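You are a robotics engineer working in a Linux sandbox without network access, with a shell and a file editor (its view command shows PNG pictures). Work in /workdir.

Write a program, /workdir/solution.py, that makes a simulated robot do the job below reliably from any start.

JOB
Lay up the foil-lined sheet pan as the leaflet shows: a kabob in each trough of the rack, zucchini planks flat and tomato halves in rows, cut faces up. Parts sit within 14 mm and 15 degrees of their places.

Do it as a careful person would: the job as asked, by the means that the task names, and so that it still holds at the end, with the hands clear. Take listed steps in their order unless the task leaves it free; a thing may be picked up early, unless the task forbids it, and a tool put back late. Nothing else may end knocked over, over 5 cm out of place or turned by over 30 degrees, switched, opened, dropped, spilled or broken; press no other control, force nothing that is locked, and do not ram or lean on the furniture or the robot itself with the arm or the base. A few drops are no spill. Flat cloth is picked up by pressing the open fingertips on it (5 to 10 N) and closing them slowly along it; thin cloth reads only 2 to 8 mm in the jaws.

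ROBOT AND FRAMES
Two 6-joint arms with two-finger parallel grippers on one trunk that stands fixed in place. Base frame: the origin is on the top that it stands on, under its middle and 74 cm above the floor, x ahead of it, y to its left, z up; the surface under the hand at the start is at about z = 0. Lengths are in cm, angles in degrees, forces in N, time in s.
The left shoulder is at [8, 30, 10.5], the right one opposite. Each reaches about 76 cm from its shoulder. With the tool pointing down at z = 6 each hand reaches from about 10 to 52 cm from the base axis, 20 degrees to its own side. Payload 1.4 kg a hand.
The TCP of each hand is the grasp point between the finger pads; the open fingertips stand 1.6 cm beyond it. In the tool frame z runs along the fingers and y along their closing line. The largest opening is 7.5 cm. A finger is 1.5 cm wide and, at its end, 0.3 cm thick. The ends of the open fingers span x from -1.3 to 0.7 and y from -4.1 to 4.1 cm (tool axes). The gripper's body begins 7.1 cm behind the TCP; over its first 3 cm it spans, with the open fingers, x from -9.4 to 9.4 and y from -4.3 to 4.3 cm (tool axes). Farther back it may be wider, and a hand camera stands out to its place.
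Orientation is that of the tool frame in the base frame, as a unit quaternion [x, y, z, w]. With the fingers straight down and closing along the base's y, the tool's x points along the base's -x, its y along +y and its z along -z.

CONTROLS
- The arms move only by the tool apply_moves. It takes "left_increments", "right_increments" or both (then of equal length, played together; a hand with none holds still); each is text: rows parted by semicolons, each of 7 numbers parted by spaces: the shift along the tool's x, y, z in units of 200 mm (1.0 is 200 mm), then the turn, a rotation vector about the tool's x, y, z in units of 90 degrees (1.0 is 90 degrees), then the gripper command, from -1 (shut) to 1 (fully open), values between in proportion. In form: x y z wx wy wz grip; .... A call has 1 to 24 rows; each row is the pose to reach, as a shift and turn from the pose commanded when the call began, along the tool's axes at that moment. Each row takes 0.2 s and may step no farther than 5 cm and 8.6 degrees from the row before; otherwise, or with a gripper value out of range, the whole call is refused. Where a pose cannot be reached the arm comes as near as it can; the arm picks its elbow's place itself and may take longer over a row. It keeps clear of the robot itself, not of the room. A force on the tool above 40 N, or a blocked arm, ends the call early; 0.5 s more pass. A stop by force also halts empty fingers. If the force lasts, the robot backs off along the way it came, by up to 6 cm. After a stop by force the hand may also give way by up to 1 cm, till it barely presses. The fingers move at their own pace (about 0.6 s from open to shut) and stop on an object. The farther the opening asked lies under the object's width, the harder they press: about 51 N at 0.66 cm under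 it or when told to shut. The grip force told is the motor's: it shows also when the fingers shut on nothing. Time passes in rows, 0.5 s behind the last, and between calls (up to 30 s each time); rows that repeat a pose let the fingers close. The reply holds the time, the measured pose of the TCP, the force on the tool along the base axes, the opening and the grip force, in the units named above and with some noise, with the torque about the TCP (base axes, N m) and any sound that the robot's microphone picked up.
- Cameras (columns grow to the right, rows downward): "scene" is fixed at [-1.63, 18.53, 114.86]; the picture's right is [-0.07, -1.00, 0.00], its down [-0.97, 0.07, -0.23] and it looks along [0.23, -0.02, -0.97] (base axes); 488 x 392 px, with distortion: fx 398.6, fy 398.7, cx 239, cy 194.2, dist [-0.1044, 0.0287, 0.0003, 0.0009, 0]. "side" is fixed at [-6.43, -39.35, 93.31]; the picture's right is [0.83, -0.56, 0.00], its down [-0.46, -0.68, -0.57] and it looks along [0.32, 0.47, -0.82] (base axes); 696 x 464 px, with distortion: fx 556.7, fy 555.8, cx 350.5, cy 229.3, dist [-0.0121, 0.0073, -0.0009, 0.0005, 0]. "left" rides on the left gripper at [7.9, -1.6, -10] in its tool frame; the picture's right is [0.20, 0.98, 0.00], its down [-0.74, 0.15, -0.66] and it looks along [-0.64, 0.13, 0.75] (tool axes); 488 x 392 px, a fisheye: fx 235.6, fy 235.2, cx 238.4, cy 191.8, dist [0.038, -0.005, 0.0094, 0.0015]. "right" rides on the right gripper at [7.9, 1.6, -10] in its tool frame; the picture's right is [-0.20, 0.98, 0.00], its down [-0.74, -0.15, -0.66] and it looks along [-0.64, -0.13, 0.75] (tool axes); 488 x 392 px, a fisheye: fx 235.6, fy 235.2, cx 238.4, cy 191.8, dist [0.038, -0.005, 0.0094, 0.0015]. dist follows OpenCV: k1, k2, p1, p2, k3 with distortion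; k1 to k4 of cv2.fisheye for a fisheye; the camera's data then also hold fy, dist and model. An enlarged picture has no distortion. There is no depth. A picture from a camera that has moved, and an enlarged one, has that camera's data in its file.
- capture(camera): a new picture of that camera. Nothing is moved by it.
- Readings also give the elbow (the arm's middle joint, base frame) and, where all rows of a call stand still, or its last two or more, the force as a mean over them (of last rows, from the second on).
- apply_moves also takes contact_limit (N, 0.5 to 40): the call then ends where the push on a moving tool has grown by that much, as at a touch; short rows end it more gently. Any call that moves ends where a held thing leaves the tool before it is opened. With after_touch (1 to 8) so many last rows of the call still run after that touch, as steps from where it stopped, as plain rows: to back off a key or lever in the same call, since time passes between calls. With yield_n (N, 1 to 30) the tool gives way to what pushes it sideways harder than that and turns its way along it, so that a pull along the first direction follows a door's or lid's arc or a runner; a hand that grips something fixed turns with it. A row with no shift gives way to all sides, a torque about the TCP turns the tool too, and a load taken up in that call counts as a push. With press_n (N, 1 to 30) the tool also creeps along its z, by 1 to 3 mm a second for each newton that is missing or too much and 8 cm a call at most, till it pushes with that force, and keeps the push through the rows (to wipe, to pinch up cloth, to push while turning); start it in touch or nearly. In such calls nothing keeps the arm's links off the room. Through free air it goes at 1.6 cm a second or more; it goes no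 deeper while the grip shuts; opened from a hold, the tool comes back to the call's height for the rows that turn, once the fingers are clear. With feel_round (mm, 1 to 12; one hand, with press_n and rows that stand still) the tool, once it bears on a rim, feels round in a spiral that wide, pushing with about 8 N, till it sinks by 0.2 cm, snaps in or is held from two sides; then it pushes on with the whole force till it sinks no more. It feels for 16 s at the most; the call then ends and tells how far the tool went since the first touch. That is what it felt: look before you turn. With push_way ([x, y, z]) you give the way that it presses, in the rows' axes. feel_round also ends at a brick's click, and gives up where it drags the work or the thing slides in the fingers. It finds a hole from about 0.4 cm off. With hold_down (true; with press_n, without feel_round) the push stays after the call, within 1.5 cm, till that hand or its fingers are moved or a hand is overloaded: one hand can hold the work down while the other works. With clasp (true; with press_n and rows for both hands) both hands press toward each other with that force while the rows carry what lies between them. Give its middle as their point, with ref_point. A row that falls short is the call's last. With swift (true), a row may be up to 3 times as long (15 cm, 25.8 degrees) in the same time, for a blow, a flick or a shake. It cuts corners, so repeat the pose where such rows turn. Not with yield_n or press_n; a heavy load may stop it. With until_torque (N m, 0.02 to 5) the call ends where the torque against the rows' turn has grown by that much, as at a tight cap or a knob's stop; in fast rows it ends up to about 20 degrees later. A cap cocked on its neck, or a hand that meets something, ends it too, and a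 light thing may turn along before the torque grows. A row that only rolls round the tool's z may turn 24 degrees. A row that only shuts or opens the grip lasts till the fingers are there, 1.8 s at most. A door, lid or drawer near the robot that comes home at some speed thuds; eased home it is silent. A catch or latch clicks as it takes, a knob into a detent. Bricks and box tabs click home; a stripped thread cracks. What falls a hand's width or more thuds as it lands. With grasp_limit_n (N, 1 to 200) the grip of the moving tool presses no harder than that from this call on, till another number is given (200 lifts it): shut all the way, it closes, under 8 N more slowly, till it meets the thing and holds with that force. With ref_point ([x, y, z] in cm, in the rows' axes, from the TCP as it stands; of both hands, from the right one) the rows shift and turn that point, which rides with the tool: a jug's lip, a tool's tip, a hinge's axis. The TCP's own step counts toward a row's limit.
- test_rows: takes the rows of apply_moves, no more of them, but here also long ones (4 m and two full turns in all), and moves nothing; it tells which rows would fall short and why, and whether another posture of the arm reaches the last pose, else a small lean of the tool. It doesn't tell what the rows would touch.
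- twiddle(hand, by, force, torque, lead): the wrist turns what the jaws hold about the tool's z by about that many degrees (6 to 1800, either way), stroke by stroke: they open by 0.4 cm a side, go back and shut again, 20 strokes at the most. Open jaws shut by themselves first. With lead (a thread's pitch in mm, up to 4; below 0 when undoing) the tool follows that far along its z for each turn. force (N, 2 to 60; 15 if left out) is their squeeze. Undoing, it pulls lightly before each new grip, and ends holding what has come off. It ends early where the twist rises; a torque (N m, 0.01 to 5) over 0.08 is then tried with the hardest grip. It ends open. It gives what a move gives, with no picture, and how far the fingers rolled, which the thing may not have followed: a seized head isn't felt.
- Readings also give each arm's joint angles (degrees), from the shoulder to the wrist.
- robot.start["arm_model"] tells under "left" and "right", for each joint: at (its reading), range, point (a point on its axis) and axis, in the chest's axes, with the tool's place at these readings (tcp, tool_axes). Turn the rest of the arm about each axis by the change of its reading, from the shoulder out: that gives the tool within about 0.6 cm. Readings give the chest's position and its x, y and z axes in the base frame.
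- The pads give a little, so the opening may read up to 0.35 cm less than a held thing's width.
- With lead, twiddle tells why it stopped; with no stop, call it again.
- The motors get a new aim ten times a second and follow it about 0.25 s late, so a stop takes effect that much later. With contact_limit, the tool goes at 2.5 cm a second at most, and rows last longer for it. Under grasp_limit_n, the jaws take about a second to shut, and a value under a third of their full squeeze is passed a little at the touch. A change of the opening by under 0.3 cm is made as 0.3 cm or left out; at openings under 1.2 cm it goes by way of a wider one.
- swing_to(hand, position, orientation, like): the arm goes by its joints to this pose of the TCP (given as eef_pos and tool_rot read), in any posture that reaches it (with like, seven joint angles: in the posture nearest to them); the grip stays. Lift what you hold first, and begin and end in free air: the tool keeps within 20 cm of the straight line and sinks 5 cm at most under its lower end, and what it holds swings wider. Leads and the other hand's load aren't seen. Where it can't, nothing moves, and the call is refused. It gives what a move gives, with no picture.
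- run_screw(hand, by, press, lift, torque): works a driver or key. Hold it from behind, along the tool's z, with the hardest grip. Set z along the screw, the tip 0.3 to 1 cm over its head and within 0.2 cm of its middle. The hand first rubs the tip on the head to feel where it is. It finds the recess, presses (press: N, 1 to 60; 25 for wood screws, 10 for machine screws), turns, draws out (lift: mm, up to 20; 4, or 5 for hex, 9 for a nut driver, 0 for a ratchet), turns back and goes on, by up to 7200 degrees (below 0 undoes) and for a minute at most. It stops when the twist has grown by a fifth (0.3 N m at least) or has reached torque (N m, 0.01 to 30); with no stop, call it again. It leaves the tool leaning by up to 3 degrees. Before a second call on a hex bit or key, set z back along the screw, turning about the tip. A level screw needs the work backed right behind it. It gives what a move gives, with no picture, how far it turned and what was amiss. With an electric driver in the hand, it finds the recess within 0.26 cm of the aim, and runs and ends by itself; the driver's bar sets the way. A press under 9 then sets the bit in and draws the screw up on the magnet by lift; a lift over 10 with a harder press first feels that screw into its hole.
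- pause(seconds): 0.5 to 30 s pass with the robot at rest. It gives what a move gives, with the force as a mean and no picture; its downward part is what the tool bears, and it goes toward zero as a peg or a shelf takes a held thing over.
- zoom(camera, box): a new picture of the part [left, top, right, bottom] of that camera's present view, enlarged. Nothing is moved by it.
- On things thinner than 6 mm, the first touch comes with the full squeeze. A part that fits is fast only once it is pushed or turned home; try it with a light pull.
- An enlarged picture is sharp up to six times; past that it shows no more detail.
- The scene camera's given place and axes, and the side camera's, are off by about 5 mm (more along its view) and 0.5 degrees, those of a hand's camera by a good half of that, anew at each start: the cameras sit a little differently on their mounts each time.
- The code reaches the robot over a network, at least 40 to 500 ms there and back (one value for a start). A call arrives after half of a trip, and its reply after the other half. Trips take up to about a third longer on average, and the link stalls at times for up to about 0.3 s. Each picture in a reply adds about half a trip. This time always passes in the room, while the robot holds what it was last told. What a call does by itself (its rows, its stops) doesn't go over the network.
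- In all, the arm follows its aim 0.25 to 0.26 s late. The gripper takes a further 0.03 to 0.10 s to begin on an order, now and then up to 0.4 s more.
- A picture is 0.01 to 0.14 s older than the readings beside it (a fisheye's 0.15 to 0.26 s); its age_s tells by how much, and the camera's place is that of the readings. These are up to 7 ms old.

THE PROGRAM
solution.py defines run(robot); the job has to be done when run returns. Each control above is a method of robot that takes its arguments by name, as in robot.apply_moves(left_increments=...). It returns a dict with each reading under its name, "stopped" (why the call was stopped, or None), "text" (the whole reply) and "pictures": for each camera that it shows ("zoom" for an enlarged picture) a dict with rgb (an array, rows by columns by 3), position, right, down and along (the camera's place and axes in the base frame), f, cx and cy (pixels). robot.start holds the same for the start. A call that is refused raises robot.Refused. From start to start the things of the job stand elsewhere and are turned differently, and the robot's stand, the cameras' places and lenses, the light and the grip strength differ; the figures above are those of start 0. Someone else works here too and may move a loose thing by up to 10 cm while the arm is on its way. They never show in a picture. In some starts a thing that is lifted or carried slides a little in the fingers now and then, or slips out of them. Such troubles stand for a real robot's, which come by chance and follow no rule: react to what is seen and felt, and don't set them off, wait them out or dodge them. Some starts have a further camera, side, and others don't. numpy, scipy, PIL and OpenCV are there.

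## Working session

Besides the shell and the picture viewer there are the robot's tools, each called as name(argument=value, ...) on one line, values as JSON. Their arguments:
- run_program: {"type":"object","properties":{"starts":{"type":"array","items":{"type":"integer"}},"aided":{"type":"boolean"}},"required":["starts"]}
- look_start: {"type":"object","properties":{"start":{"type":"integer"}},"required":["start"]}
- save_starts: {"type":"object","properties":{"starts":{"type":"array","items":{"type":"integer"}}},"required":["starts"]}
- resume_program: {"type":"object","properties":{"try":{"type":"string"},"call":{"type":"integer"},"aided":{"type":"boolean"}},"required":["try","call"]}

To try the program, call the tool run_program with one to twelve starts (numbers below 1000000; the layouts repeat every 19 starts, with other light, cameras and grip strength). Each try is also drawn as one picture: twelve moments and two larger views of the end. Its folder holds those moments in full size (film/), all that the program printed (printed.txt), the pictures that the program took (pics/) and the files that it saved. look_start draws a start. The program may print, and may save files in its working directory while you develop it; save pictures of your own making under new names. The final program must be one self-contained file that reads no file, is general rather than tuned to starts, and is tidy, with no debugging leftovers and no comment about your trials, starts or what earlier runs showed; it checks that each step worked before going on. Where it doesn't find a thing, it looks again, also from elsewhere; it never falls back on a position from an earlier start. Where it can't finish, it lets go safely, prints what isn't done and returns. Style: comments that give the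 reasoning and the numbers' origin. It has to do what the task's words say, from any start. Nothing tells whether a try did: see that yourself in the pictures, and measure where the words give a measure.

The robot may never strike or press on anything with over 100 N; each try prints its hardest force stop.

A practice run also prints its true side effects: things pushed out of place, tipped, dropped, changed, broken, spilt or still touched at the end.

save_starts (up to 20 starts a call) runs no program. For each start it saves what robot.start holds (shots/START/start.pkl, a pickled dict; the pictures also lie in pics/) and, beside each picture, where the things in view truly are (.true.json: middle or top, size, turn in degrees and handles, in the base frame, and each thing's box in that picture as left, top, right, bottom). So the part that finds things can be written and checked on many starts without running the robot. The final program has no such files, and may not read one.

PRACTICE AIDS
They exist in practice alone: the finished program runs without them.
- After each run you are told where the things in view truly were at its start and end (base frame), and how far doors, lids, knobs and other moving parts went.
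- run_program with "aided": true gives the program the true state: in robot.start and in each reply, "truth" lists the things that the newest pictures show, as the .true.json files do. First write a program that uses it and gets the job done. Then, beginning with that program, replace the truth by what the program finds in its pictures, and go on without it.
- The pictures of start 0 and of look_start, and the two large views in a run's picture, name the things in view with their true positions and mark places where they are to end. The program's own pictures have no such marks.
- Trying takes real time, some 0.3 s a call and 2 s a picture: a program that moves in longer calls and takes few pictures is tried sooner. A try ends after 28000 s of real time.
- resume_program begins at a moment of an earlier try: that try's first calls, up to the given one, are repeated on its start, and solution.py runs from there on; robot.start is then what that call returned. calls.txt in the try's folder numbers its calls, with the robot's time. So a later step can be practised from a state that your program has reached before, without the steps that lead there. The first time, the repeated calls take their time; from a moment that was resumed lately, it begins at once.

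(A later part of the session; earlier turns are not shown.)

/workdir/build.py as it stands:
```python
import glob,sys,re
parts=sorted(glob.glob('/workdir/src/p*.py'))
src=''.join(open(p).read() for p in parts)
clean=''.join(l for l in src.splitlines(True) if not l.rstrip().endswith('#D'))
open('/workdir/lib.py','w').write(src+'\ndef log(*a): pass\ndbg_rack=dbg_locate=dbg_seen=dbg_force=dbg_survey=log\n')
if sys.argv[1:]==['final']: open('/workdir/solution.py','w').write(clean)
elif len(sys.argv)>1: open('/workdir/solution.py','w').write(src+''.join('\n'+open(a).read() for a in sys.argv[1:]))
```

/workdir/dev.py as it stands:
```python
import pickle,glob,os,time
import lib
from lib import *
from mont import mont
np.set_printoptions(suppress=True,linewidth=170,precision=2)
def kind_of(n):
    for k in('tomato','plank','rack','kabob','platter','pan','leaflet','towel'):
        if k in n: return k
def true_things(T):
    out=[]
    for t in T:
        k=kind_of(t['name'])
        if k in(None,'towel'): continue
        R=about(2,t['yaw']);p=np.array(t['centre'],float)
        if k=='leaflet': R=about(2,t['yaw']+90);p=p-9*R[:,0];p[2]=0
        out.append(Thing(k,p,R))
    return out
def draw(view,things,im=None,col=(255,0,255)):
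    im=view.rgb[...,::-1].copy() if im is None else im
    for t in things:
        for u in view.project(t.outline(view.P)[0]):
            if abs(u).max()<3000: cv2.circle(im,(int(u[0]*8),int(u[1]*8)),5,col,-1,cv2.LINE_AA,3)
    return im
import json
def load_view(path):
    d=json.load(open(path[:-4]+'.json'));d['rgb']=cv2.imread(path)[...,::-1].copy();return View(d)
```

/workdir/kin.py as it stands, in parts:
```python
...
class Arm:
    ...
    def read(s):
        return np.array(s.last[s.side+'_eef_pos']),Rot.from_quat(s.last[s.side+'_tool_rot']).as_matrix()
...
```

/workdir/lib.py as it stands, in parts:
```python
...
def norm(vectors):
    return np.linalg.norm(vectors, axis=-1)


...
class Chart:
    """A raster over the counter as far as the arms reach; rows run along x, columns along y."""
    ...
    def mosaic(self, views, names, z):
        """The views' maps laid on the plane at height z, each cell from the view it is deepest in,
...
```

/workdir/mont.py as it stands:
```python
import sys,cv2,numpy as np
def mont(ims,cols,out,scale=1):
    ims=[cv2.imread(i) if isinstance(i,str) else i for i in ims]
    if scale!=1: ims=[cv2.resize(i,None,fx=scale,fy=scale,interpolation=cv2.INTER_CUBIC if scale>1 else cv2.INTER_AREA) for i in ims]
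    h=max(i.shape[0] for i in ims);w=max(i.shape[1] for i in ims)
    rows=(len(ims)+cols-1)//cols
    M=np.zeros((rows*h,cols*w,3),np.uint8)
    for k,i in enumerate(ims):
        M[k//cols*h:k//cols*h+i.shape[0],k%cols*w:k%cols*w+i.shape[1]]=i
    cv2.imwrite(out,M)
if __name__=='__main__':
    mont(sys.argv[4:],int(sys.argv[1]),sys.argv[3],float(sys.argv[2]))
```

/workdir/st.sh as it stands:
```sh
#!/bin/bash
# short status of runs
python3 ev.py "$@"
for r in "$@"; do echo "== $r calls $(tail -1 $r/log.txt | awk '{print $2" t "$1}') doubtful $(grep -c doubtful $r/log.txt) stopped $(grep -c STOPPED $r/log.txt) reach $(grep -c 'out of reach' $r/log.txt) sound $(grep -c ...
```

```bash
cd /workdir; ./st.sh runs/078_*; grep -h "shut 4" runs/078_*/log.txt | awk '{printf "%s/%s ",$4,$5}'; echo; grep "MOVE\|STOPPED" runs/078_start1442/log.txt | cut -c1-170; tail -3 runs/078_start1442/log.txt | cut -c1-420;  grep "MOVE\|STOPPED" runs/078_start243/log.txt | cut -c1-170
```

```text
078_start1271 r1 0.31 (+0.3 +0.0) 0° k4 0.39 (+0.3 +0.0) 0° p4 0.41 (+0.1 -0.1) 0° t3 0.30 (-0.2 -0.0) 0° | moves 12 search 2 tilted [1, 2, 3, 4]
078_start1442 r1 0.44 (+0.3 +0.3) 0° k4 0.54 (+0.2 +0.3) 1° p4 1.35 (-0.1 +1.1) 1° t3 1.25 (-0.3 +1.0) 0° | moves 15 search 0 tilted [7, 3, 156, 1]
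078_start1504 r1 0.30 (+0.1 -0.3) 0° k4 0.32 (+0.0 -0.2) 0° p4 0.45 (+0.2 +0.1) 1° t3 0.34 (+0.1 +0.1) 0° | moves 13 search 0 tilted [1, 2, 53]
078_start243 r1 0.05 (-0.1 +0.0) 1° k4 0.44 (-0.1 +0.0) 1° p4 0.54 (-0.0 +0.0) 1° t3 0.54 (-0.3 +0.2) 0° | moves 16 search 2 tilted [3, 1, 2, 4]
== runs/078_start1271 calls 532 t 1097 doubtful 6 stopped 0 reach 0 sound 0
== runs/078_start1442 calls 516 t 949 doubtful 1 stopped 5 reach 0 sound 0
The kabob needs another try: the held thing left the tool.
The plank needs another try: the force on the tool changed by as much as was asked.
The plank needs another try: the held thing left the tool.
== runs/078_start1504 calls 466 t 879 doubtful 0 stopped 0 reach 0 sound 0
The kabob needs another try: it slipped out of the fingers.
== runs/078_start243 calls 625 t 1184 doubtful 1 stopped 3 reach 0 sound 0
The plank needs another try: it is not where it was seen.
The plank needs another try: the held thing left the tool.
The plank needs another try: the held thing left the tool.
4.61/2.0 4.54/3.4 4.54/2.6 4.55/2.7 4.55/3.0 4.6/2.5 4.6/2.5 4.55/2.6 4.59/2.4 4.54/2.6 4.54/2.2 4.54/1.9 
  88  41 MOVE rack [20.96 28.1   2.06] -0.05 -> [29.64  5.01  1.7 ] left [-10.     0.     0.    -2.36   1.  ] lean 0.0 skew 0 4.26 0.11 0.11
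 128  59   STOPPED stopped in row 3 (left hand): the force on the tool changed by as much as was asked; the commanded pose now lies on the row's line, as far along as the
 145  73 MOVE kabob [35.24 19.77  1.95] 175.45 -> [36.88  4.18  2.9 ] left [0.  0.  0.  0.  0.9] lean -8.0 skew 0 5.1 0.6 0.0
 206 105 MOVE kabob [34.88 30.82  1.95] 177.3 -> [32.12  4.61  2.9 ] left [0.  0.  0.  0.  0.9] lean 0.0 skew 0 4.3 0.24 0.0
 270 141 MOVE kabob [35.43 36.29  1.95] 2.08 -> [27.5  5.   2.9] left [0.  0.  0.  0.  0.9] lean 8.0 skew 0 5.1 0.51 0.0
 327 173 MOVE kabob [26.62 45.41  1.55] 25.46 -> [22.76  5.41  2.9 ] left [0.  0.  0.  0.  0.9] lean 0.0 skew 0 5.1 0.0 0.0
 356 186   STOPPED stopped in row 9 (left hand): the held thing left the tool; the commanded pose is now the measured one idth: 7.5 | right_gripper_force: 0.1 | right_joi
 372 203 MOVE kabob [28.12 46.99  1.55] 9.5 -> [22.77  5.31  2.9 ] left [0.  0.  0.  0.  0.9] lean 0.0 skew 0 5.1 0.48 0.0
 429 236 MOVE plank [ 27.54 -30.48   1.3 ] 87.85 -> [36.12 -7.68  1.3 ] right [0. 0. 0. 0. 1.] lean 0.0 skew 0 5.7 0.0 0.0
 481 254   STOPPED stopped in row 2 (right hand): the force on the tool changed by as much as was asked; the commanded pose now lies on the row's line, as far along as th
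 496 267 MOVE plank [ 34.42 -31.31   1.3 ] 91.59 -> [31.18 -7.4   1.3 ] right [0. 0. 0. 0. 1.] lean 0.0 skew 0 4.9 0.4 0.0
 568 300 MOVE plank [ 40.74 -30.48   1.64] 87.95 -> [26.27 -6.99  1.3 ] right [0. 0. 0. 0. 1.] lean 0.0 skew 0 4.9 0.55 0.0
 623 331 MOVE plank [ 24.23 -49.97   1.14] 9.15 -> [21.35 -6.62  1.3 ] right [0. 7. 0. 0. 1.] lean 7.0 skew 0 5.7 1.09 0.6
 643 339   STOPPED stopped in row 3 (right hand): the force on the tool changed by as much as was asked; the commanded pose now lies on the row's line, as far along as th
 658 356 MOVE plank [ 24.32 -49.97   1.14] 9.07 -> [21.34 -6.6   1.3 ] right [-10.    0.    0.    0.    0.5] lean 0.0 skew 0 5.7 2.31 0.86
 692 368   STOPPED stopped in row 3 (right hand): the held thing left the tool; the commanded pose is now the measured one : 2.94 | right_gripper_force: 0.1 | right_joint
 707 383 MOVE plank [ 24.23 -49.96   1.14] 9.15 -> [21.34 -6.6   1.3 ] right [18.    7.    0.    0.    0.75] lean 7.0 skew 0 5.7 2.39 1.34
 769 415 MOVE tomato [ 54.81 -33.55   1.15] 0.33 -> [ 34.57 -15.84   1.55] right [-10.    0.    0.    0.    1.2] lean 0.0 skew 0 6.6 0.11 0.11
 829 449 MOVE tomato [ -1.45 -17.71   1.15] 0.07 -> [ 28.05 -15.31   1.55] right [0.  0.  0.  0.  1.2] lean 0.0 skew 0 6.6 0.0 0.0
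 891 482 MOVE tomato [ 42.33 -50.16   1.15] -0.03 -> [ 21.58 -14.79   1.55] right [-10.    0.    0.    0.    1.2] lean 0.0 skew 0 6.6 0.11 0.11
 938 505 opened 5.29
 949 516 rack [29.8   4.74  1.7 ] 85.41 match 2.16 truth [([28.7, 5.9, 1.7], -94.0)]
 949 516 survey kab(27.6 4.9 84) kab(22.8 5.2 85) kab(37.3 3.9 86) kab(32.3 4.4 85) lea(46.7 -0.1 4) pan(29.0 -3.5 -4) pla(26.4 -6.9 87) pla(21.7 -6.3 86) pla(36.2 -7.6 87) pla(31.3 -7.3 87) pla(28.5 28.5 90) pla(30.2 -37.0 90) rac(29.8 4.7 85) tom(28.4 -15.8 0) tom(21.8 -15.4 0) tom(34.9 -16.4 0)
  88  41 MOVE rack [31.43 27.68  1.7 ] 1.48 -> [36.94  6.07  1.7 ] left [ 0.    0.    0.   -2.36  1.  ] lean 0.0 skew 0 4.26 0.0 0.0
 143  73 MOVE kabob [45.64 21.88  2.05] 94.2 -> [43.92  5.95  2.9 ] left [0.  0.  0.  0.  0.9] lean 0.0 skew 0 5.1 0.0 0.0
 211 109 MOVE kabob [44.97 30.77  1.95] -0.79 -> [39.2   5.94  2.9 ] left [0.  0.  0.  0.  0.9] lean 0.0 skew 0 4.3 0.24 0.0
 266 140 MOVE kabob [45.47 36.16  1.95] 2.5 -> [34.47  5.98  2.9 ] left [0.  0.  0.  0.  0.9] lean 8.0 skew 0 5.1 0.6 0.0
 321 171 MOVE kabob [58.26 33.53  1.55] 100.01 -> [29.75  5.99  2.9 ] left [0.  0.  0.  0.  0.9] lean -8.0 skew 0 5.1 0.51 0.0
 391 211 MOVE plank [ 48.46 -28.89   1.32] 85.5 -> [44.45 -5.93  1.3 ] right [10.  0.  0.  0.  1.] lean 0.0 skew 0 4.9 0.42 0.11
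 454 245 MOVE plank [  9.45 -12.07   0.9 ] 36.48 -> [39.52 -6.    1.3 ] right [0. 0. 0. 0. 1.] lean 0.0 skew 0 5.7 0.0 0.0
 487 266 MOVE plank [ 30.42 -25.92   1.3 ] -1.6 -> [39.52 -5.99  1.3 ] right [0.  0.  0.  0.  0.5] lean 0.0 skew 0 5.7 1.05 0.75
 551 298 MOVE plank [  9.44 -12.08   0.9 ] 36.45 -> [34.58 -6.04  1.3 ] left [10.  0.  0.  0.  1.] lean 0.0 skew 0 5.7 1.17 0.11
 612 331 MOVE plank [ 60.55 -32.65   0.9 ] 76.11 -> [16.5 10.   0.9] right [-20.   0.   0.   0.   1.] lean 0.0 skew -18 6.67 1.8 0.44
 641 342   STOPPED stopped in row 3 (right hand): the held thing left the tool; the commanded pose is now the measured one width: 3.2 | right_gripper_force: 0.0 | right_j
 655 357 MOVE plank [ 60.8 -32.5   0.9] 65.1 -> [29.64 -6.11  1.3 ] right [25.   -7.    0.    0.    0.75] lean -7.0 skew 0 5.7 2.26 1.67
 692 371   STOPPED stopped in row 3 (right hand): the held thing left the tool; the commanded pose is now the measured one p_width: 2.92 | right_gripper_force: 0.2 | righ
 711 387 MOVE plank [ 61.   -32.58   0.9 ] 65.6 -> [16.5 10.   0.9] right [-20.   7.   0.   0.   1.] lean 7.0 skew 0 4.9 2.87 1.06
 841 440 MOVE plank [16.72  9.81  0.9 ] -0.62 -> [29.65 -6.13  1.3 ] left [0. 0. 0. 0. 1.] lean 0.0 skew 0 5.7 0.0 0.0
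 900 476 MOVE tomato [ 30.12 -39.93   1.55] 0.16 -> [ 43.63 -14.09   1.55] right [0.  0.  0.  0.  1.2] lean 0.0 skew 0 6.6 0.0 0.0
 949 507 MOVE tomato [ 50.09 -42.42   1.56] 0.05 -> [ 37.13 -14.18   1.55] right [0.  0.  0.  0.  1.2] lean 0.0 skew 0 6.6 0.05 0.0
1141 595 MOVE tomato [ 38.72 -37.86   1.55] -0.24 -> [ 30.63 -14.25   1.55] right [0.  0.  0.  0.  1.2] lean 0.0 skew 0 6.6 0.0 0.0
1161 605   STOPPED stopped in row 1 (right hand): the held thing left the tool; the commanded pose is now the measured one idth: 4.54 | right_gripper_force: 1.9 | right_j
```

View /workdir/runs/078_start1442/film.png

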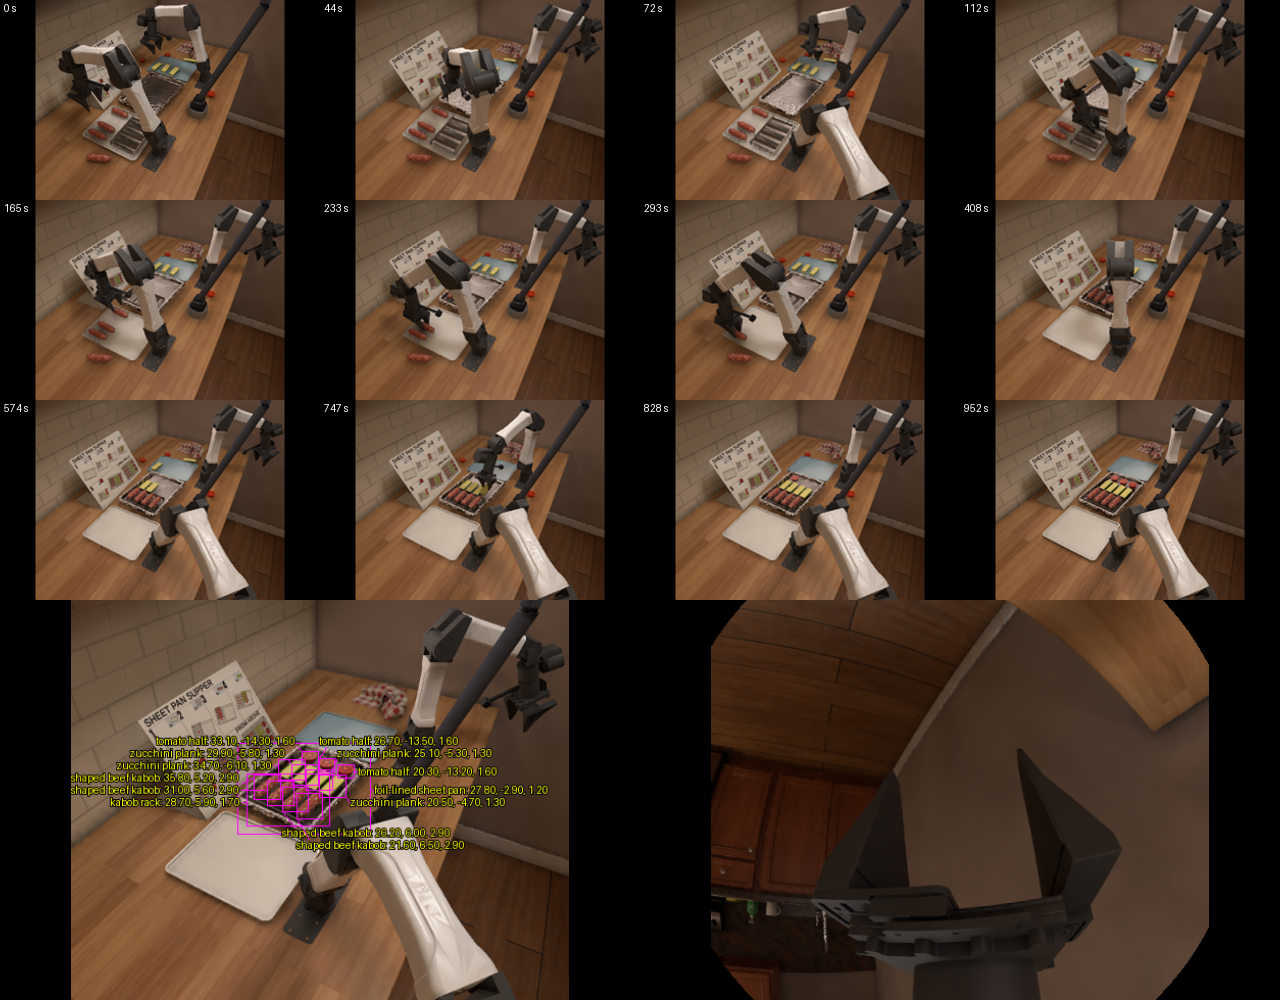

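```bash
cd /workdir && python3 build.py final && cp solution.py final_v2.py && wc -l solution.py && awk 'length>120{print FILENAME": "FNR}' solution.py; grep -n "#D\|dbg_\|log(\|open(\|pickle\|truth\|start [0-9]\|trial\|runs/" solution.py; python3 - <<'EOF'
import ast,re,collections
src=open('solution.py').read();t=ast.parse(src)
names=collections.Counter(re.findall(r'[A-Za-z_]\w*',re.sub(r'#.*','',src)))
for n in ast.walk(t):
    if isinstance(n,(ast.FunctionDef,ast.ClassDef)) and names[n.name]<2: print('unused def',n.name)
    if isinstance(n,ast.FunctionDef):
        st={x.id for x in ast.walk(n) if isinstance(x,ast.Name) and isinstance(x.ctx,ast.Store)}
        ld={x.id for x in ast.walk(n) if isinstance(x,ast.Name) and isinstance(x.ctx,ast.Load)}
        for u in st-ld-{'_'}: print('unused local',n.name,u)
for n in t.body:
    if isinstance(n,ast.Assign):
        for x in ast.walk(n.targets[0]):
            if isinstance(x,ast.Name) and names[x.id]<2: print('unused',x.id)
EOF
ls runs/078_start243 | grep -v jpg; ls runs/078_start243/film | head -20
```

```text
1757 solution.py
204:    log = np.log(smooth + 8)
213:    light = np.log(rgb.astype(np.float32).mean(2) + 30)
220:    red = strongest(ramp(across, .07, .22), np.log(np.maximum(smooth[..., 0] - smooth[..., 1], 0) + 8), -1.2, -.6)
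calls.txt
film
film.png
log.txt
pics
printed.txt
racks.pkl
rec.pkl
solution.py
truth.pkl
00_0s.png
01_43s.png
02_87s.png
03_126s.png
04_183s.png
05_260s.png
06_413s.png
07_574s.png
08_755s.png
09_883s.png
10_1035s.png
11_1187s.png
```

run_program(starts=[2000,2001,2002,2003,2004,2005,2006,2007,2008,2009])

```text
start 2000: the program ran to its end; ended at 997 s after 527 calls; force stops 0; side effects: none; picture: runs/079_start2000/film.png
truly, at the start (base frame, cm): foil-lined sheet pan middle [38.6, -2.9, 1.2], turned 1.0 degrees; kabob rack middle [26.0, 34.9, 1.8], turned 144.0 degrees; shaped beef kabob middle [43.5, 47.0, 1.5], turned 124.0 degrees; zucchini plank middle [13.3, -4.8, 0.9], turned -83.0 degrees; shaped beef kabob middle [61.8, 32.9, 1.5], turned 70.0 degrees; zucchini plank middle [16.2, -28.3, 0.9], turned -115.0 degrees; shaped beef kabob middle [46.9, 26.8, 1.9], turned 2.0 degrees; zucchini plank middle [42.7, -29.2, 1.3], turned -88.0 degrees; shaped beef kabob middle [46.3, 21.4, 1.9], turned -2.0 degrees; zucchini plank middle [49.3, -28.4, 1.3], turned -95.0 degrees; tomato half middle [32.8, -39.5, 1.6], turned -94.0 degrees; tomato half middle [42.0, -52.8, 1.2], turned -136.0 degrees; tomato half middle [65.5, -31.0, 1.2], turned -125.0 degrees; meat platter middle [39.4, 29.5, 0.6], turned -90.0 degrees; vegetable platter middle [39.4, -33.5, 0.6], turned -90.0 degrees; checked tea towel middle [35.6, -64.0, 1.8], its own corners [[32.6, -56.0, 0.1], [26.8, -61.8, 1.8], [42.5, -74.5, 0.1], [49.5, -59.7, 0.1]], 33% lying open
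truly, at the end (base frame, cm): foil-lined sheet pan middle [38.6, -2.9, 1.2], turned 1.0 degrees; kabob rack middle [38.3, 5.3, 1.7], turned 91.0 degrees; shaped beef kabob middle [35.8, 5.2, 2.9], turned -89.0 degrees; zucchini plank middle [41.3, -6.4, 1.3], turned -89.0 degrees; shaped beef kabob middle [31.0, 5.1, 2.9], turned 91.0 degrees; zucchini plank middle [31.3, -6.6, 1.3], turned 91.0 degrees; shaped beef kabob middle [45.5, 5.4, 2.9], turned -89.0 degrees; zucchini plank middle [46.2, -6.3, 1.3], turned -87.0 degrees; shaped beef kabob middle [40.7, 5.3, 2.8], turned -89.0 degrees; zucchini plank middle [36.3, -6.6, 1.3], turned -88.0 degrees; tomato half middle [45.3, -14.5, 1.6], turned -71.0 degrees; tomato half middle [39.1, -14.5, 1.6], turned -101.0 degrees; tomato half middle [32.4, -14.8, 1.6], turned -89.0 degrees
The rack needs another try: the held thing left the tool.
The pan is laid up as the leaflet shows.

start 2001: the program ran to its end; ended at 967 s after 458 calls; force stops 0; side effects: none; picture: runs/079_start2001/film.png
truly, at the start (base frame, cm): foil-lined sheet pan middle [38.1, -2.0, 1.2], turned 3.0 degrees; kabob rack middle [32.6, 29.5, 1.7], turned 0.0 degrees; shaped beef kabob middle [61.6, 33.5, 1.5], turned 79.0 degrees; zucchini plank middle [29.5, -29.2, 1.3], turned -86.0 degrees; shaped beef kabob middle [36.6, 46.1, 1.5], turned 13.0 degrees; zucchini plank middle [36.1, -28.4, 1.3], turned -93.0 degrees; shaped beef kabob middle [19.7, 11.6, 1.5], turned 115.0 degrees; zucchini plank middle [15.5, -20.9, 0.9], turned -26.0 degrees; shaped beef kabob middle [45.1, 23.1, 2.0], turned -82.0 degrees; zucchini plank middle [49.3, -28.4, 1.3], turned -95.0 degrees; tomato half middle [30.9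, -39.5, 1.6], turned -90.0 degrees; tomato half middle [45.6, -37.3, 1.6], turned 89.0 degrees; tomato half middle [59.3, -38.4, 1.2], turned 167.0 degrees; meat platter middle [39.4, 29.5, 0.6], turned -90.0 degrees; vegetable platter middle [39.4, -33.5, 0.6], turned -90.0 degrees; checked tea towel middle [35.6, -64.0, 1.8], its own corners [[32.6, -56.0, 0.1], [26.8, -61.8, 1.8], [42.5, -74.5, 0.1], [49.5, -59.7, 0.1]], 33% lying open
truly, at the end (base frame, cm): foil-lined sheet pan middle [38.1, -2.0, 1.2], turned 3.0 degrees; kabob rack middle [37.8, 6.5, 1.7], turned -87.0 degrees; shaped beef kabob middle [30.6, 6.2, 2.9], turned 93.0 degrees; zucchini plank middle [40.8, -5.6, 1.3], turned -86.0 degrees; shaped beef kabob middle [35.4, 6.4, 2.8], turned -87.0 degrees; zucchini plank middle [45.7, -5.3, 1.3], turned -86.0 degrees; shaped beef kabob middle [40.2, 6.7, 2.8], turned 93.0 degrees; zucchini plank middle [35.8, -5.8, 1.3], turned 94.0 degrees; shaped beef kabob middle [45.0, 6.7, 2.8], turned 93.0 degrees; zucchini plank middle [31.0, -6.1, 1.3], turned -86.0 degrees; tomato half middle [38.7, -14.1, 1.6], turned -90.0 degrees; tomato half middle [45.3, -13.6, 1.6], turned 89.0 degrees; tomato half middle [32.5, -14.4, 1.6], turned 178.0 degrees
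The pan is laid up as the leaflet shows.

start 2002: the program ran to its end; ended at 916 s after 535 calls; force stops 0; side effects: none; picture: runs/079_start2002/film.png
truly, at the start (base frame, cm): foil-lined sheet pan middle [39.7, 19.5, 1.2], turned -4.0 degrees; kabob rack middle [20.8, 50.4, 1.7], turned -1.0 degrees; shaped beef kabob middle [50.7, 68.2, 1.5], turned 112.0 degrees; zucchini plank middle [11.0, 1.9, 0.9], turned 78.0 degrees; shaped beef kabob middle [57.8, 54.0, 1.5], turned -68.0 degrees; zucchini plank middle [30.7, -8.6, 1.3], turned 118.0 degrees; shaped beef kabob middle [45.4, 50.2, 1.9], turned 11.0 degrees; zucchini plank middle [42.5, -18.9, 1.3], turned -175.0 degrees; shaped beef kabob middle [41.7, 65.7, 1.5], turned -173.0 degrees; zucchini plank middle [49.3, -8.4, 1.3], turned -95.0 degrees; tomato half middle [30.9, -19.5, 1.6], turned -90.0 degrees; tomato half middle [59.6, -12.9, 1.2], turned 68.0 degrees; tomato half middle [44.4, -27.1, 1.3], turned -81.0 degrees; checked tea towel middle [35.6, -44.0, 1.8], its own corners [[32.6, -36.0, 0.1], [26.8, -41.8, 1.8], [42.5, -54.5, 0.1], [49.5, -39.7, 0.1]], 33% lying open; meat platter middle [37.5, 51.7, 0.6], turned -81.0 degrees; vegetable platter middle [39.4, -13.5, 0.6], turned -90.0 degrees
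truly, at the end (base frame, cm): foil-lined sheet pan middle [39.7, 19.5, 1.2], turned -4.0 degrees; kabob rack middle [40.3, 27.8, 1.7], turned 86.0 degrees; shaped beef kabob middle [38.0, 27.8, 2.9], turned -94.0 degrees; zucchini plank middle [32.1, 16.2, 1.3], turned 86.0 degrees; shaped beef kabob middle [42.7, 27.5, 2.8], turned 86.0 degrees; zucchini plank middle [47.0, 14.9, 1.3], turned 86.0 degrees; shaped beef kabob middle [47.5, 27.2, 2.8], turned 86.0 degrees; zucchini plank middle [42.0, 15.7, 1.3], turned 85.0 degrees; shaped beef kabob middle [33.0, 28.3, 2.9], turned -94.0 degrees; zucchini plank middle [37.0, 16.0, 1.3], turned 85.0 degrees; tomato half middle [39.1, 7.7, 1.6], turned 42.0 degrees; tomato half middle [45.7, 7.1, 1.6], turned 69.0 degrees; tomato half middle [32.6, 8.0, 1.6], turned -31.0 degrees
The plank needs another try: it is not where it was seen.
The pan is laid up as the leaflet shows.

start 2003: the program ran to its end; ended at 748 s after 462 calls; force stops 0; side effects: none; picture: runs/079_start2003/film.png
truly, at the start (base frame, cm): foil-lined sheet pan middle [36.9, 17.2, 1.2], turned -3.0 degrees; kabob rack middle [32.6, 49.5, 1.7], turned 0.0 degrees; shaped beef kabob middle [52.8, 68.3, 1.5], turned -138.0 degrees; zucchini plank middle [15.0, 11.3, 0.9], turned 114.0 degrees; shaped beef kabob middle [47.2, 53.0, 1.9], turned 15.0 degrees; zucchini plank middle [41.4, -32.3, 0.9], turned -5.0 degrees; shaped beef kabob middle [46.9, 46.8, 1.9], turned 2.0 degrees; zucchini plank middle [42.7, -9.2, 1.3], turned -88.0 degrees; shaped beef kabob middle [60.9, 51.5, 1.5], turned -84.0 degrees; zucchini plank middle [49.3, -8.4, 1.3], turned -95.0 degrees; tomato half middle [13.7, -2.7, 1.2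], turned -66.0 degrees; tomato half middle [60.7, -8.5, 1.2], turned 53.0 degrees; tomato half middle [35.2, -11.3, 1.6], turned -24.0 degrees; checked tea towel middle [35.6, -44.0, 1.8], its own corners [[32.6, -36.0, 0.1], [26.8, -41.8, 1.8], [42.5, -54.5, 0.1], [49.5, -39.7, 0.1]], 33% lying open; vegetable platter middle [39.4, -13.5, 0.6], turned -90.0 degrees; meat platter middle [39.4, 49.5, 0.6], turned -90.0 degrees
truly, at the end (base frame, cm): foil-lined sheet pan middle [36.9, 17.2, 1.2], turned -3.0 degrees; kabob rack middle [37.6, 25.9, 1.7], turned 88.0 degrees; shaped beef kabob middle [30.4, 26.1, 2.9], turned 88.0 degrees; zucchini plank middle [44.3, 12.7, 1.3], turned 87.0 degrees; shaped beef kabob middle [40.0, 25.8, 2.8], turned 88.0 degrees; zucchini plank middle [29.5, 13.9, 1.3], turned 87.0 degrees; shaped beef kabob middle [44.8, 25.5, 2.8], turned 88.0 degrees; zucchini plank middle [39.2, 13.2, 1.3], turned -92.0 degrees; shaped beef kabob middle [35.3, 25.9, 2.9], turned 88.0 degrees; zucchini plank middle [34.4, 13.5, 1.3], turned -92.0 degrees; tomato half middle [36.4, 5.5, 1.6], turned 114.0 degrees; tomato half middle [30.4, 5.6, 1.6], turned -6.0 degrees; tomato half middle [42.9, 5.0, 1.6], turned -25.0 degrees
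The pan is laid up as the leaflet shows.

start 2004: the program ran to its end; ended at 754 s after 461 calls; force stops 0; side effects: none; picture: runs/079_start2004/film.png
truly, at the start (base frame, cm): foil-lined sheet pan middle [37.4, 3.0, 1.2], turned 0.0 degrees; kabob rack middle [25.1, 34.3, 1.8], turned 5.0 degrees; shaped beef kabob middle [59.8, 35.8, 1.5], turned -19.0 degrees; zucchini plank middle [13.4, -2.8, 0.9], turned -67.0 degrees; shaped beef kabob middle [39.3, 42.3, 1.9], turned -153.0 degrees; zucchini plank middle [36.1, -23.4, 1.3], turned -93.0 degrees; shaped beef kabob middle [44.2, 36.6, 1.9], turned 19.0 degrees; zucchini plank middle [42.7, -24.2, 1.3], turned -88.0 degrees; shaped beef kabob middle [42.4, 29.5, 1.9], turned -150.0 degrees; zucchini plank middle [49.3, -23.4, 1.3], turned -95.0 degrees; tomato half middle [35.7, -34.6, 1.6], turned -126.0 degrees; tomato half middle [61.1, -21.6, 1.2], turned 54.0 degrees; tomato half middle [51.5, -37.6, 1.6], turned -174.0 degrees; vegetable platter middle [39.4, -28.5, 0.6], turned -90.0 degrees; meat platter middle [36.2, 37.0, 0.6], turned -73.0 degrees; checked tea towel middle [35.6, -59.0, 1.8], its own corners [[32.6, -51.0, 0.1], [26.8, -56.8, 1.8], [42.5, -69.5, 0.1], [49.5, -54.7, 0.1]], 33% lying open
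truly, at the end (base frame, cm): foil-lined sheet pan middle [37.4, 3.0, 1.2], turned 0.0 degrees; kabob rack middle [37.6, 11.2, 1.7], turned -90.0 degrees; shaped beef kabob middle [30.3, 11.3, 2.9], turned -90.0 degrees; zucchini plank middle [35.0, -0.6, 1.3], turned -90.0 degrees; shaped beef kabob middle [35.1, 11.3, 2.9], turned 90.0 degrees; zucchini plank middle [39.9, -0.6, 1.3], turned -89.0 degrees; shaped beef kabob middle [39.9, 11.2, 2.9], turned -90.0 degrees; zucchini plank middle [44.9, -0.5, 1.3], turned -89.0 degrees; shaped beef kabob middle [44.8, 11.2, 2.8], turned -90.0 degrees; zucchini plank middle [30.1, -0.7, 1.3], turned 90.0 degrees; tomato half middle [43.9, -8.7, 1.6], turned -101.0 degrees; tomato half middle [31.2, -8.9, 1.6], turned 54.0 degrees; tomato half middle [37.6, -9.3, 1.6], turned 20.0 degrees
The plank needs another try: it is not where it was seen.
The pan is laid up as the leaflet shows.

start 2005: the program ran to its end; ended at 734 s after 444 calls; force stops 0; side effects: none; picture: runs/079_start2005/film.png
truly, at the start (base frame, cm): foil-lined sheet pan middle [33.2, -2.6, 1.2], turned 3.0 degrees; kabob rack middle [21.6, 27.6, 1.8], turned 24.0 degrees; shaped beef kabob middle [60.7, 25.3, 1.5], turned 104.0 degrees; zucchini plank middle [23.9, -30.3, 1.3], turned -76.0 degrees; shaped beef kabob middle [41.3, 32.2, 1.9], turned -2.0 degrees; zucchini plank middle [35.8, -25.8, 1.3], turned 163.0 degrees; shaped beef kabob middle [41.9, 26.8, 1.9], turned 2.0 degrees; zucchini plank middle [36.7, -40.1, 1.3], turned 37.0 degrees; shaped beef kabob middle [47.0, 47.3, 1.5], turned 120.0 degrees; zucchini plank middle [44.3, -28.4, 1.3], turned -95.0 degrees; tomato half middle [25.9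, -39.5, 1.6], turned -90.0 degrees; tomato half middle [6.9, -15.1, 1.2], turned -81.0 degrees; tomato half middle [12.0, -44.4, 1.2], turned 80.0 degrees; meat platter middle [34.4, 29.5, 0.6], turned -90.0 degrees; vegetable platter middle [34.4, -33.5, 0.6], turned -90.0 degrees; leaflet middle [60.7, -5.3, 13.3], turned -92.0 degrees
truly, at the end (base frame, cm): foil-lined sheet pan middle [33.2, -2.6, 1.2], turned 3.0 degrees; kabob rack middle [32.8, 5.7, 1.7], turned -87.0 degrees; shaped beef kabob middle [30.5, 5.6, 2.9], turned -87.0 degrees; zucchini plank middle [35.8, -6.0, 1.3], turned -87.0 degrees; shaped beef kabob middle [35.2, 5.9, 2.8], turned -87.0 degrees; zucchini plank middle [40.7, -5.5, 1.3], turned -87.0 degrees; shaped beef kabob middle [40.0, 6.2, 2.8], turned -87.0 degrees; zucchini plank middle [26.0, -6.5, 1.3], turned 93.0 degrees; shaped beef kabob middle [25.7, 5.3, 2.9], turned -87.0 degrees; zucchini plank middle [30.9, -6.3, 1.3], turned 93.0 degrees; tomato half middle [40.3, -14.2, 1.6], turned -90.0 degrees; tomato half middle [34.0, -14.2, 1.6], turned -117.0 degrees; tomato half middle [27.3, -14.8, 1.6], turned -147.0 degrees
The pan is laid up as the leaflet shows.

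start 2006: the program ran to its end; ended at 764 s after 448 calls; force stops 0; side effects: none; picture: runs/079_start2006/film.png
truly, at the start (base frame, cm): foil-lined sheet pan middle [29.4, 8.3, 1.2], turned 3.0 degrees; kabob rack middle [21.3, 40.8, 1.7], turned 2.0 degrees; shaped beef kabob middle [49.4, 40.1, 1.5], turned 94.0 degrees; zucchini plank middle [20.3, -38.3, 0.9], turned 9.0 degrees; shaped beef kabob middle [34.9, 44.0, 1.9], turned 0.0 degrees; zucchini plank middle [8.9, -12.3, 0.9], turned -1.0 degrees; shaped beef kabob middle [35.7, 38.7, 1.9], turned 4.0 degrees; zucchini plank middle [31.4, -17.9, 1.3], turned -90.0 degrees; shaped beef kabob middle [35.4, 33.2, 1.9], turned 0.0 degrees; zucchini plank middle [38.0, -17.3, 1.3], turned -97.0 degrees; tomato half middle [24.3, -26.1, 1.6], turned 174.0 degrees; tomato half middle [49.1, -28.1, 1.2], turned 18.0 degrees; tomato half middle [39.1, -26.5, 1.6], turned -15.0 degrees; vegetable platter middle [27.9, -22.1, 0.6], turned -92.0 degrees; meat platter middle [28.1, 41.1, 0.6], turned -88.0 degrees; leaflet middle [55.3, 10.4, 13.3], turned -89.0 degrees
truly, at the end (base frame, cm): foil-lined sheet pan middle [29.4, 8.3, 1.2], turned 3.0 degrees; kabob rack middle [29.0, 16.6, 1.7], turned -87.0 degrees; shaped beef kabob middle [21.8, 16.4, 2.8], turned 93.0 degrees; zucchini plank middle [22.3, 4.1, 1.3], turned 93.0 degrees; shaped beef kabob middle [26.6, 16.6, 2.9], turned -87.0 degrees; zucchini plank middle [32.2, 4.7, 1.3], turned -87.0 degrees; shaped beef kabob middle [36.2, 17.1, 2.8], turned -87.0 degrees; zucchini plank middle [37.1, 5.0, 1.3], turned -86.0 degrees; shaped beef kabob middle [31.4, 17.0, 2.9], turned -87.0 degrees; zucchini plank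 middle [27.3, 4.5, 1.3], turned -86.0 degrees; tomato half middle [30.1, -3.5, 1.6], turned -149.0 degrees; tomato half middle [23.5, -4.1, 1.6], turned 67.0 degrees; tomato half middle [36.5, -3.2, 1.6], turned -64.0 degrees
The plank needs another try: it is not where it was seen.
The pan is laid up as the leaflet shows.

start 2007: the program ran to its end; ended at 825 s after 471 calls; force stops 0; side effects: none; picture: runs/079_start2007/film.png
truly, at the start (base frame, cm): foil-lined sheet pan middle [40.2, 15.3, 1.2], turned 3.0 degrees; kabob rack middle [30.2, 46.9, 1.7], turned -4.0 degrees; shaped beef kabob middle [61.6, 50.8, 1.5], turned 126.0 degrees; zucchini plank middle [28.0, -15.1, 1.3], turned -83.0 degrees; shaped beef kabob middle [44.1, 48.5, 1.9], turned -6.0 degrees; zucchini plank middle [34.6, -13.9, 1.3], turned -90.0 degrees; shaped beef kabob middle [56.0, 39.1, 1.7], turned 164.0 degrees; zucchini plank middle [41.2, -14.4, 1.3], turned -85.0 degrees; shaped beef kabob middle [43.3, 37.7, 1.9], turned -6.0 degrees; zucchini plank middle [47.7, -13.2, 1.3], turned -92.0 degrees; tomato half middle [37.1, -25.8, 1.6], turned -40.0 degrees; tomato half middle [50.6, -26.8, 1.6], turned -78.0 degrees; tomato half middle [59.8, -17.6, 1.2], turned -157.0 degrees; meat platter middle [37.0, 46.3, 0.6], turned -94.0 degrees; vegetable platter middle [38.1, -18.8, 0.6], turned -87.0 degrees; checked tea towel middle [35.6, -49.0, 1.8], its own corners [[32.6, -41.0, 0.1], [26.8, -46.8, 1.8], [42.5, -59.5, 0.1], [49.5, -44.7, 0.1]], 33% lying open
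truly, at the end (base frame, cm): foil-lined sheet pan middle [40.2, 15.3, 1.2], turned 3.0 degrees; kabob rack middle [40.0, 24.0, 1.7], turned 93.0 degrees; shaped beef kabob middle [32.8, 23.6, 2.9], turned 93.0 degrees; zucchini plank middle [42.9, 11.7, 1.3], turned -88.0 degrees; shaped beef kabob middle [42.4, 24.0, 2.8], turned 93.0 degrees; zucchini plank middle [48.0, 11.9, 1.3], turned -88.0 degrees; shaped beef kabob middle [37.5, 23.9, 2.9], turned 93.0 degrees; zucchini plank middle [38.2, 11.8, 1.3], turned -86.0 degrees; shaped beef kabob middle [47.1, 24.2, 2.9], turned 93.0 degrees; zucchini plank middle [33.2, 11.3, 1.3], turned -87.0 degrees; tomato half middle [40.8, 3.6, 1.6], turned 56.0 degrees; tomato half middle [34.5, 3.4, 1.6], turned -53.0 degrees; tomato half middle [47.4, 3.8, 1.6], turned -156.0 degrees
The pan is laid up as the leaflet shows.

start 2008: the program ran to its end; ended at 830 s after 477 calls; force stops 0; side effects: none; picture: runs/079_start2008/film.png
truly, at the start (base frame, cm): foil-lined sheet pan middle [38.2, 17.8, 1.2], turned 2.0 degrees; kabob rack middle [25.0, 47.6, 1.8], turned 25.0 degrees; shaped beef kabob middle [47.1, 56.3, 1.9], turned 148.0 degrees; zucchini plank middle [17.8, 11.2, 0.9], turned 89.0 degrees; shaped beef kabob middle [61.5, 52.1, 1.5], turned 45.0 degrees; zucchini plank middle [36.1, -8.4, 1.3], turned -93.0 degrees; shaped beef kabob middle [36.9, 69.9, 1.5], turned 155.0 degrees; zucchini plank middle [46.9, -19.1, 1.3], turned 179.0 degrees; shaped beef kabob middle [48.3, 42.0, 1.9], turned -6.0 degrees; zucchini plank middle [49.3, -8.4, 1.3], turned -95.0 degrees; tomato half middle [16.2, 0.8, 1.2], turned -113.0 degrees; tomato half middle [27.4, -14.5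, 1.6], turned 56.0 degrees; tomato half middle [57.8, -12.7, 1.2], turned -11.0 degrees; checked tea towel middle [35.6, -44.0, 1.8], its own corners [[32.6, -36.0, 0.1], [26.8, -41.8, 1.8], [42.5, -54.5, 0.1], [49.5, -39.7, 0.1]], 33% lying open; vegetable platter middle [39.4, -13.5, 0.6], turned -90.0 degrees; meat platter middle [39.4, 49.5, 0.6], turned -90.0 degrees
truly, at the end (base frame, cm): foil-lined sheet pan middle [38.2, 17.8, 1.2], turned 2.0 degrees; kabob rack middle [38.1, 26.5, 1.7], turned 92.0 degrees; shaped beef kabob middle [40.4, 26.6, 2.9], turned 92.0 degrees; zucchini plank middle [45.8, 14.1, 1.3], turned 92.0 degrees; shaped beef kabob middle [30.9, 26.3, 2.9], turned -88.0 degrees; zucchini plank middle [41.0, 13.8, 1.3], turned -88.0 degrees; shaped beef kabob middle [35.5, 26.5, 2.9], turned -88.0 degrees; zucchini plank middle [36.0, 14.0, 1.3], turned -86.0 degrees; shaped beef kabob middle [45.2, 26.6, 2.9], turned 92.0 degrees; zucchini plank middle [31.1, 14.0, 1.3], turned -87.0 degrees; tomato half middle [45.2, 6.1, 1.6], turned -101.0 degrees; tomato half middle [38.7, 6.2, 1.6], turned -4.0 degrees; tomato half middle [32.4, 5.9, 1.6], turned -36.0 degrees
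The rack needs another try: the force on the tool changed by as much as was asked.
The pan is laid up as the leaflet shows.

start 2009: the program ran to its end; ended at 892 s after 492 calls; force stops 0; side effects: none; picture: runs/079_start2009/film.png
truly, at the start (base frame, cm): foil-lined sheet pan middle [37.6, 8.1, 1.2], turned 6.0 degrees; kabob rack middle [31.6, 39.2, 1.7], turned 1.0 degrees; shaped beef kabob middle [41.4, 62.8, 1.5], turned -58.0 degrees; zucchini plank middle [13.5, 1.7, 0.9], turned -101.0 degrees; shaped beef kabob middle [45.3, 42.1, 1.9], turned -1.0 degrees; zucchini plank middle [36.1, -18.4, 1.3], turned -93.0 degrees; shaped beef kabob middle [46.0, 36.7, 1.9], turned 3.0 degrees; zucchini plank middle [42.7, -19.2, 1.3], turned -88.0 degrees; shaped beef kabob middle [63.1, 39.7, 1.5], turned -120.0 degrees; zucchini plank middle [49.3, -18.4, 1.3], turned -95.0 degrees; tomato half middle [30.9, -29.5, 1.6], turned -90.0 degrees; tomato half middle [62.9, -20.8, 1.2], turned 15.0 degrees; tomato half middle [59.9, -36.0, 1.2], turned 34.0 degrees; vegetable platter middle [39.4, -23.5, 0.6], turned -90.0 degrees; meat platter middle [38.4, 39.3, 0.6], turned -89.0 degrees; checked tea towel middle [35.6, -54.0, 1.8], its own corners [[32.6, -46.0, 0.1], [26.8, -51.8, 1.8], [42.5, -64.5, 0.1], [49.5, -49.7, 0.1]], 33% lying open
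truly, at the end (base frame, cm): foil-lined sheet pan middle [37.6, 8.1, 1.2], turned 6.0 degrees; kabob rack middle [36.9, 16.2, 1.7], turned -84.0 degrees; shaped beef kabob middle [34.4, 15.8, 2.9], turned -84.0 degrees; zucchini plank middle [45.4, 5.1, 1.3], turned -84.0 degrees; shaped beef kabob middle [39.3, 16.4, 2.8], turned -84.0 degrees; zucchini plank middle [40.5, 4.8, 1.3], turned -83.0 degrees; shaped beef kabob middle [44.0, 16.9, 2.9], turned -84.0 degrees; zucchini plank middle [35.7, 4.4, 1.3], turned -83.0 degrees; shaped beef kabob middle [29.8, 15.3, 2.9], turned 96.0 degrees; zucchini plank middle [30.8, 3.6, 1.3], turned 97.0 degrees; tomato half middle [45.3, -2.7, 1.6], turned -174.0 degrees; tomato half middle [39.2, -3.5, 1.6], turned 5.0 degrees; tomato half middle [32.7, -4.3, 1.6], turned 69.0 degrees
The kabob needs another try: the held thing left the tool.
The pan is laid up as the leaflet shows.
```

```bash
cd /workdir; cat > fin.py <<'EOF'
"""true end poses (copied from the run replies) against the leaflet's places"""
import numpy as np,sys
NOM={'r':[(0,8.5)],'k':[(x,8.5) for x in (7.15,2.38,-2.38,-7.15)],'p':[(x,-3.65) for x in (7.4,2.47,-2.47,-7.4)],'t':[(x,-11.85) for x in (6.53,0,-6.53)]}
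for line in open(sys.argv[1]):
    name,pan,*groups=line.split('|');px,py,a=map(float,pan.split());c,s=np.cos(np.radians(a)),np.sin(np.radians(a));o=[]
    for k,g in zip('rkpt',groups):
        P=np.array([list(map(float,t.split())) for t in g.split(',')]);L=(P[:,:2]-[px,py])@np.array([[c,-s],[s,c]])
        D=np.linalg.norm(L[:,None]-np.array(NOM[k]),axis=2);assert len(set(D.argmin(1)))==len(NOM[k])==len(P)
        o.append('%s %.1fmm'%(k,10*D.min(1).max())+('' if k=='t' else ' %d°'%np.abs((P[:,2]-a)%180-90).max()))
    print(name,*o,sep='  ')
EOF
cat > t079.txt <<'EOF'
2000|38.6 -2.9 1|38.3 5.3 91|35.8 5.2 -89,31.0 5.1 91,45.5 5.4 -89,40.7 5.3 -89|41.3 -6.4 -89,31.3 -6.6 91,46.2 -6.3 -87,36.3 -6.6 -88|45.3 -14.5,39.1 -14.5,32.4 -14.8
2001|38.1 -2.0 3|37.8 6.5 -87|30.6 6.2 93,35.4 6.4 -87,40.2 6.7 93,45.0 6.7 93|40.8 -5.6 -86,45.7 -5.3 -86,35.8 -5.8 94,31.0 -6.1 -86|38.7 -14.1,45.3 -13.6,32.5 -14.4
2002|39.7 19.5 -4|40.3 27.8 86|38.0 27.8 -94,42.7 27.5 86,47.5 27.2 86,33.0 28.3 -94|32.1 16.2 86,47.0 14.9 86,42.0 15.7 85,37.0 16.0 85|39.1 7.7,45.7 7.1,32.6 8.0
2003|36.9 17.2 -3|37.6 25.9 88|30.4 26.1 88,40.0 25.8 88,44.8 25.5 88,35.3 25.9 88|44.3 12.7 87,29.5 13.9 87,39.2 13.2 -92,34.4 13.5 -92|36.4 5.5,30.4 5.6,42.9 5.0
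2004|37.4 3.0 0|37.6 11.2 -90|30.3 11.3 -90,35.1 11.3 90,39.9 11.2 -90,44.8 11.2 -90|35.0 -0.6 -90,39.9 -0.6 -89,44.9 -0.5 -89,30.1 -0.7 90|43.9 -8.7,31.2 -8.9,37.6 -9.3
2005|33.2 -2.6 3|32.8 5.7 -87|30.5 5.6 -87,35.2 5.9 -87,40.0 6.2 -87,25.7 5.3 -87|35.8 -6.0 -87,40.7 -5.5 -87,26.0 -6.5 93,30.9 -6.3 93|40.3 -14.2,34.0 -14.2,27.3 -14.8
2006|29.4 8.3 3|29.0 16.6 -87|21.8 16.4 93,26.6 16.6 -87,36.2 17.1 -87,31.4 17.0 -87|22.3 4.1 93,32.2 4.7 -87,37.1 5.0 -86,27.3 4.5 -86|30.1 -3.5,23.5 -4.1,36.5 -3.2
2007|40.2 15.3 3|40.0 24.0 93|32.8 23.6 93,42.4 24.0 93,37.5 23.9 93,47.1 24.2 93|42.9 11.7 -88,48.0 11.9 -88,38.2 11.8 -86,33.2 11.3 -87|40.8 3.6,34.5 3.4,47.4 3.8
2008|38.2 17.8 2|38.1 26.5 92|40.4 26.6 92,30.9 26.3 -88,35.5 26.5 -88,45.2 26.6 92|45.8 14.1 92,41.0 13.8 -88,36.0 14.0 -86,31.1 14.0 -87|45.2 6.1,38.7 6.2,32.4 5.9
2009|37.6 8.1 6|36.9 16.2 -84|34.4 15.8 -84,39.3 16.4 -84,44.0 16.9 -84,29.8 15.3 96|45.4 5.1 -84,40.5 4.8 -83,35.7 4.4 -83,30.8 3.6 97|45.3 -2.7,39.2 -3.5,32.7 -4.3
EOF
python3 fin.py t079.txt
cat > ends.py <<'EOF'
"""top view of the pan from each run's last survey pictures: python3 ends.py NNN"""
from dev import *
import sys
ims=[]
for line in open(f't{sys.argv[1]}.txt'):
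    name,pan=line.split('|')[:2];c=np.array(list(map(float,pan.split()))[:2])
    fs=sorted(glob.glob(f'runs/{sys.argv[1]}_start{name}/pics/*_zoom.png'),key=lambda f:int(os.path.basename(f).split('_')[0]))[-7:]
    V=[load_view(f) for f in fs];ch=Chart(.11,c-(15,20),c+(15,20))
    for v in V:
        for i,k in enumerate('bgr'): v.maps[k]=v.rgb[...,2-i].astype(np.float32)
    m=ch.mosaic(V,'bgr',2)[0];im=np.dstack([m[k] for k in 'bgr']).astype(np.uint8)[::-1,::-1][:272,:362].copy()
    cv2.putText(im,name,(4,14),0,.5,(0,255,255),2);ims.append(im)
while len(ims)%3: ims.append(0*ims[0])
cv2.imwrite('m.png',np.vstack([np.hstack(ims[i:i+3]) for i in range(0,len(ims),3)]))
EOF
python3 ends.py 079
```

```text
2000  r 3.3mm 0°  k 4.8mm 0°  p 2.0mm 2°  t 3.8mm
2001  r 1.5mm 0°  k 2.6mm 0°  p 1.2mm 1°  t 3.8mm
2002  r 1.8mm 0°  k 3.5mm 0°  p 4.8mm 1°  t 3.4mm
2003  r 3.3mm 1°  k 3.7mm 1°  p 5.1mm 1°  t 6.5mm
2004  r 3.6mm 0°  k 3.9mm 0°  p 1.8mm 1°  t 4.9mm
2005  r 1.9mm 0°  k 2.3mm 0°  p 3.7mm 0°  t 2.9mm
2006  r 1.9mm 0°  k 1.2mm 0°  p 1.9mm 1°  t 2.2mm
2007  r 3.2mm 0°  k 2.8mm 0°  p 3.9mm 1°  t 3.4mm
2008  r 2.8mm 0°  k 2.9mm 0°  p 4.8mm 2°  t 3.6mm
2009  r 4.0mm 0°  k 5.4mm 0°  p 2.6mm 1°  t 4.1mm
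```

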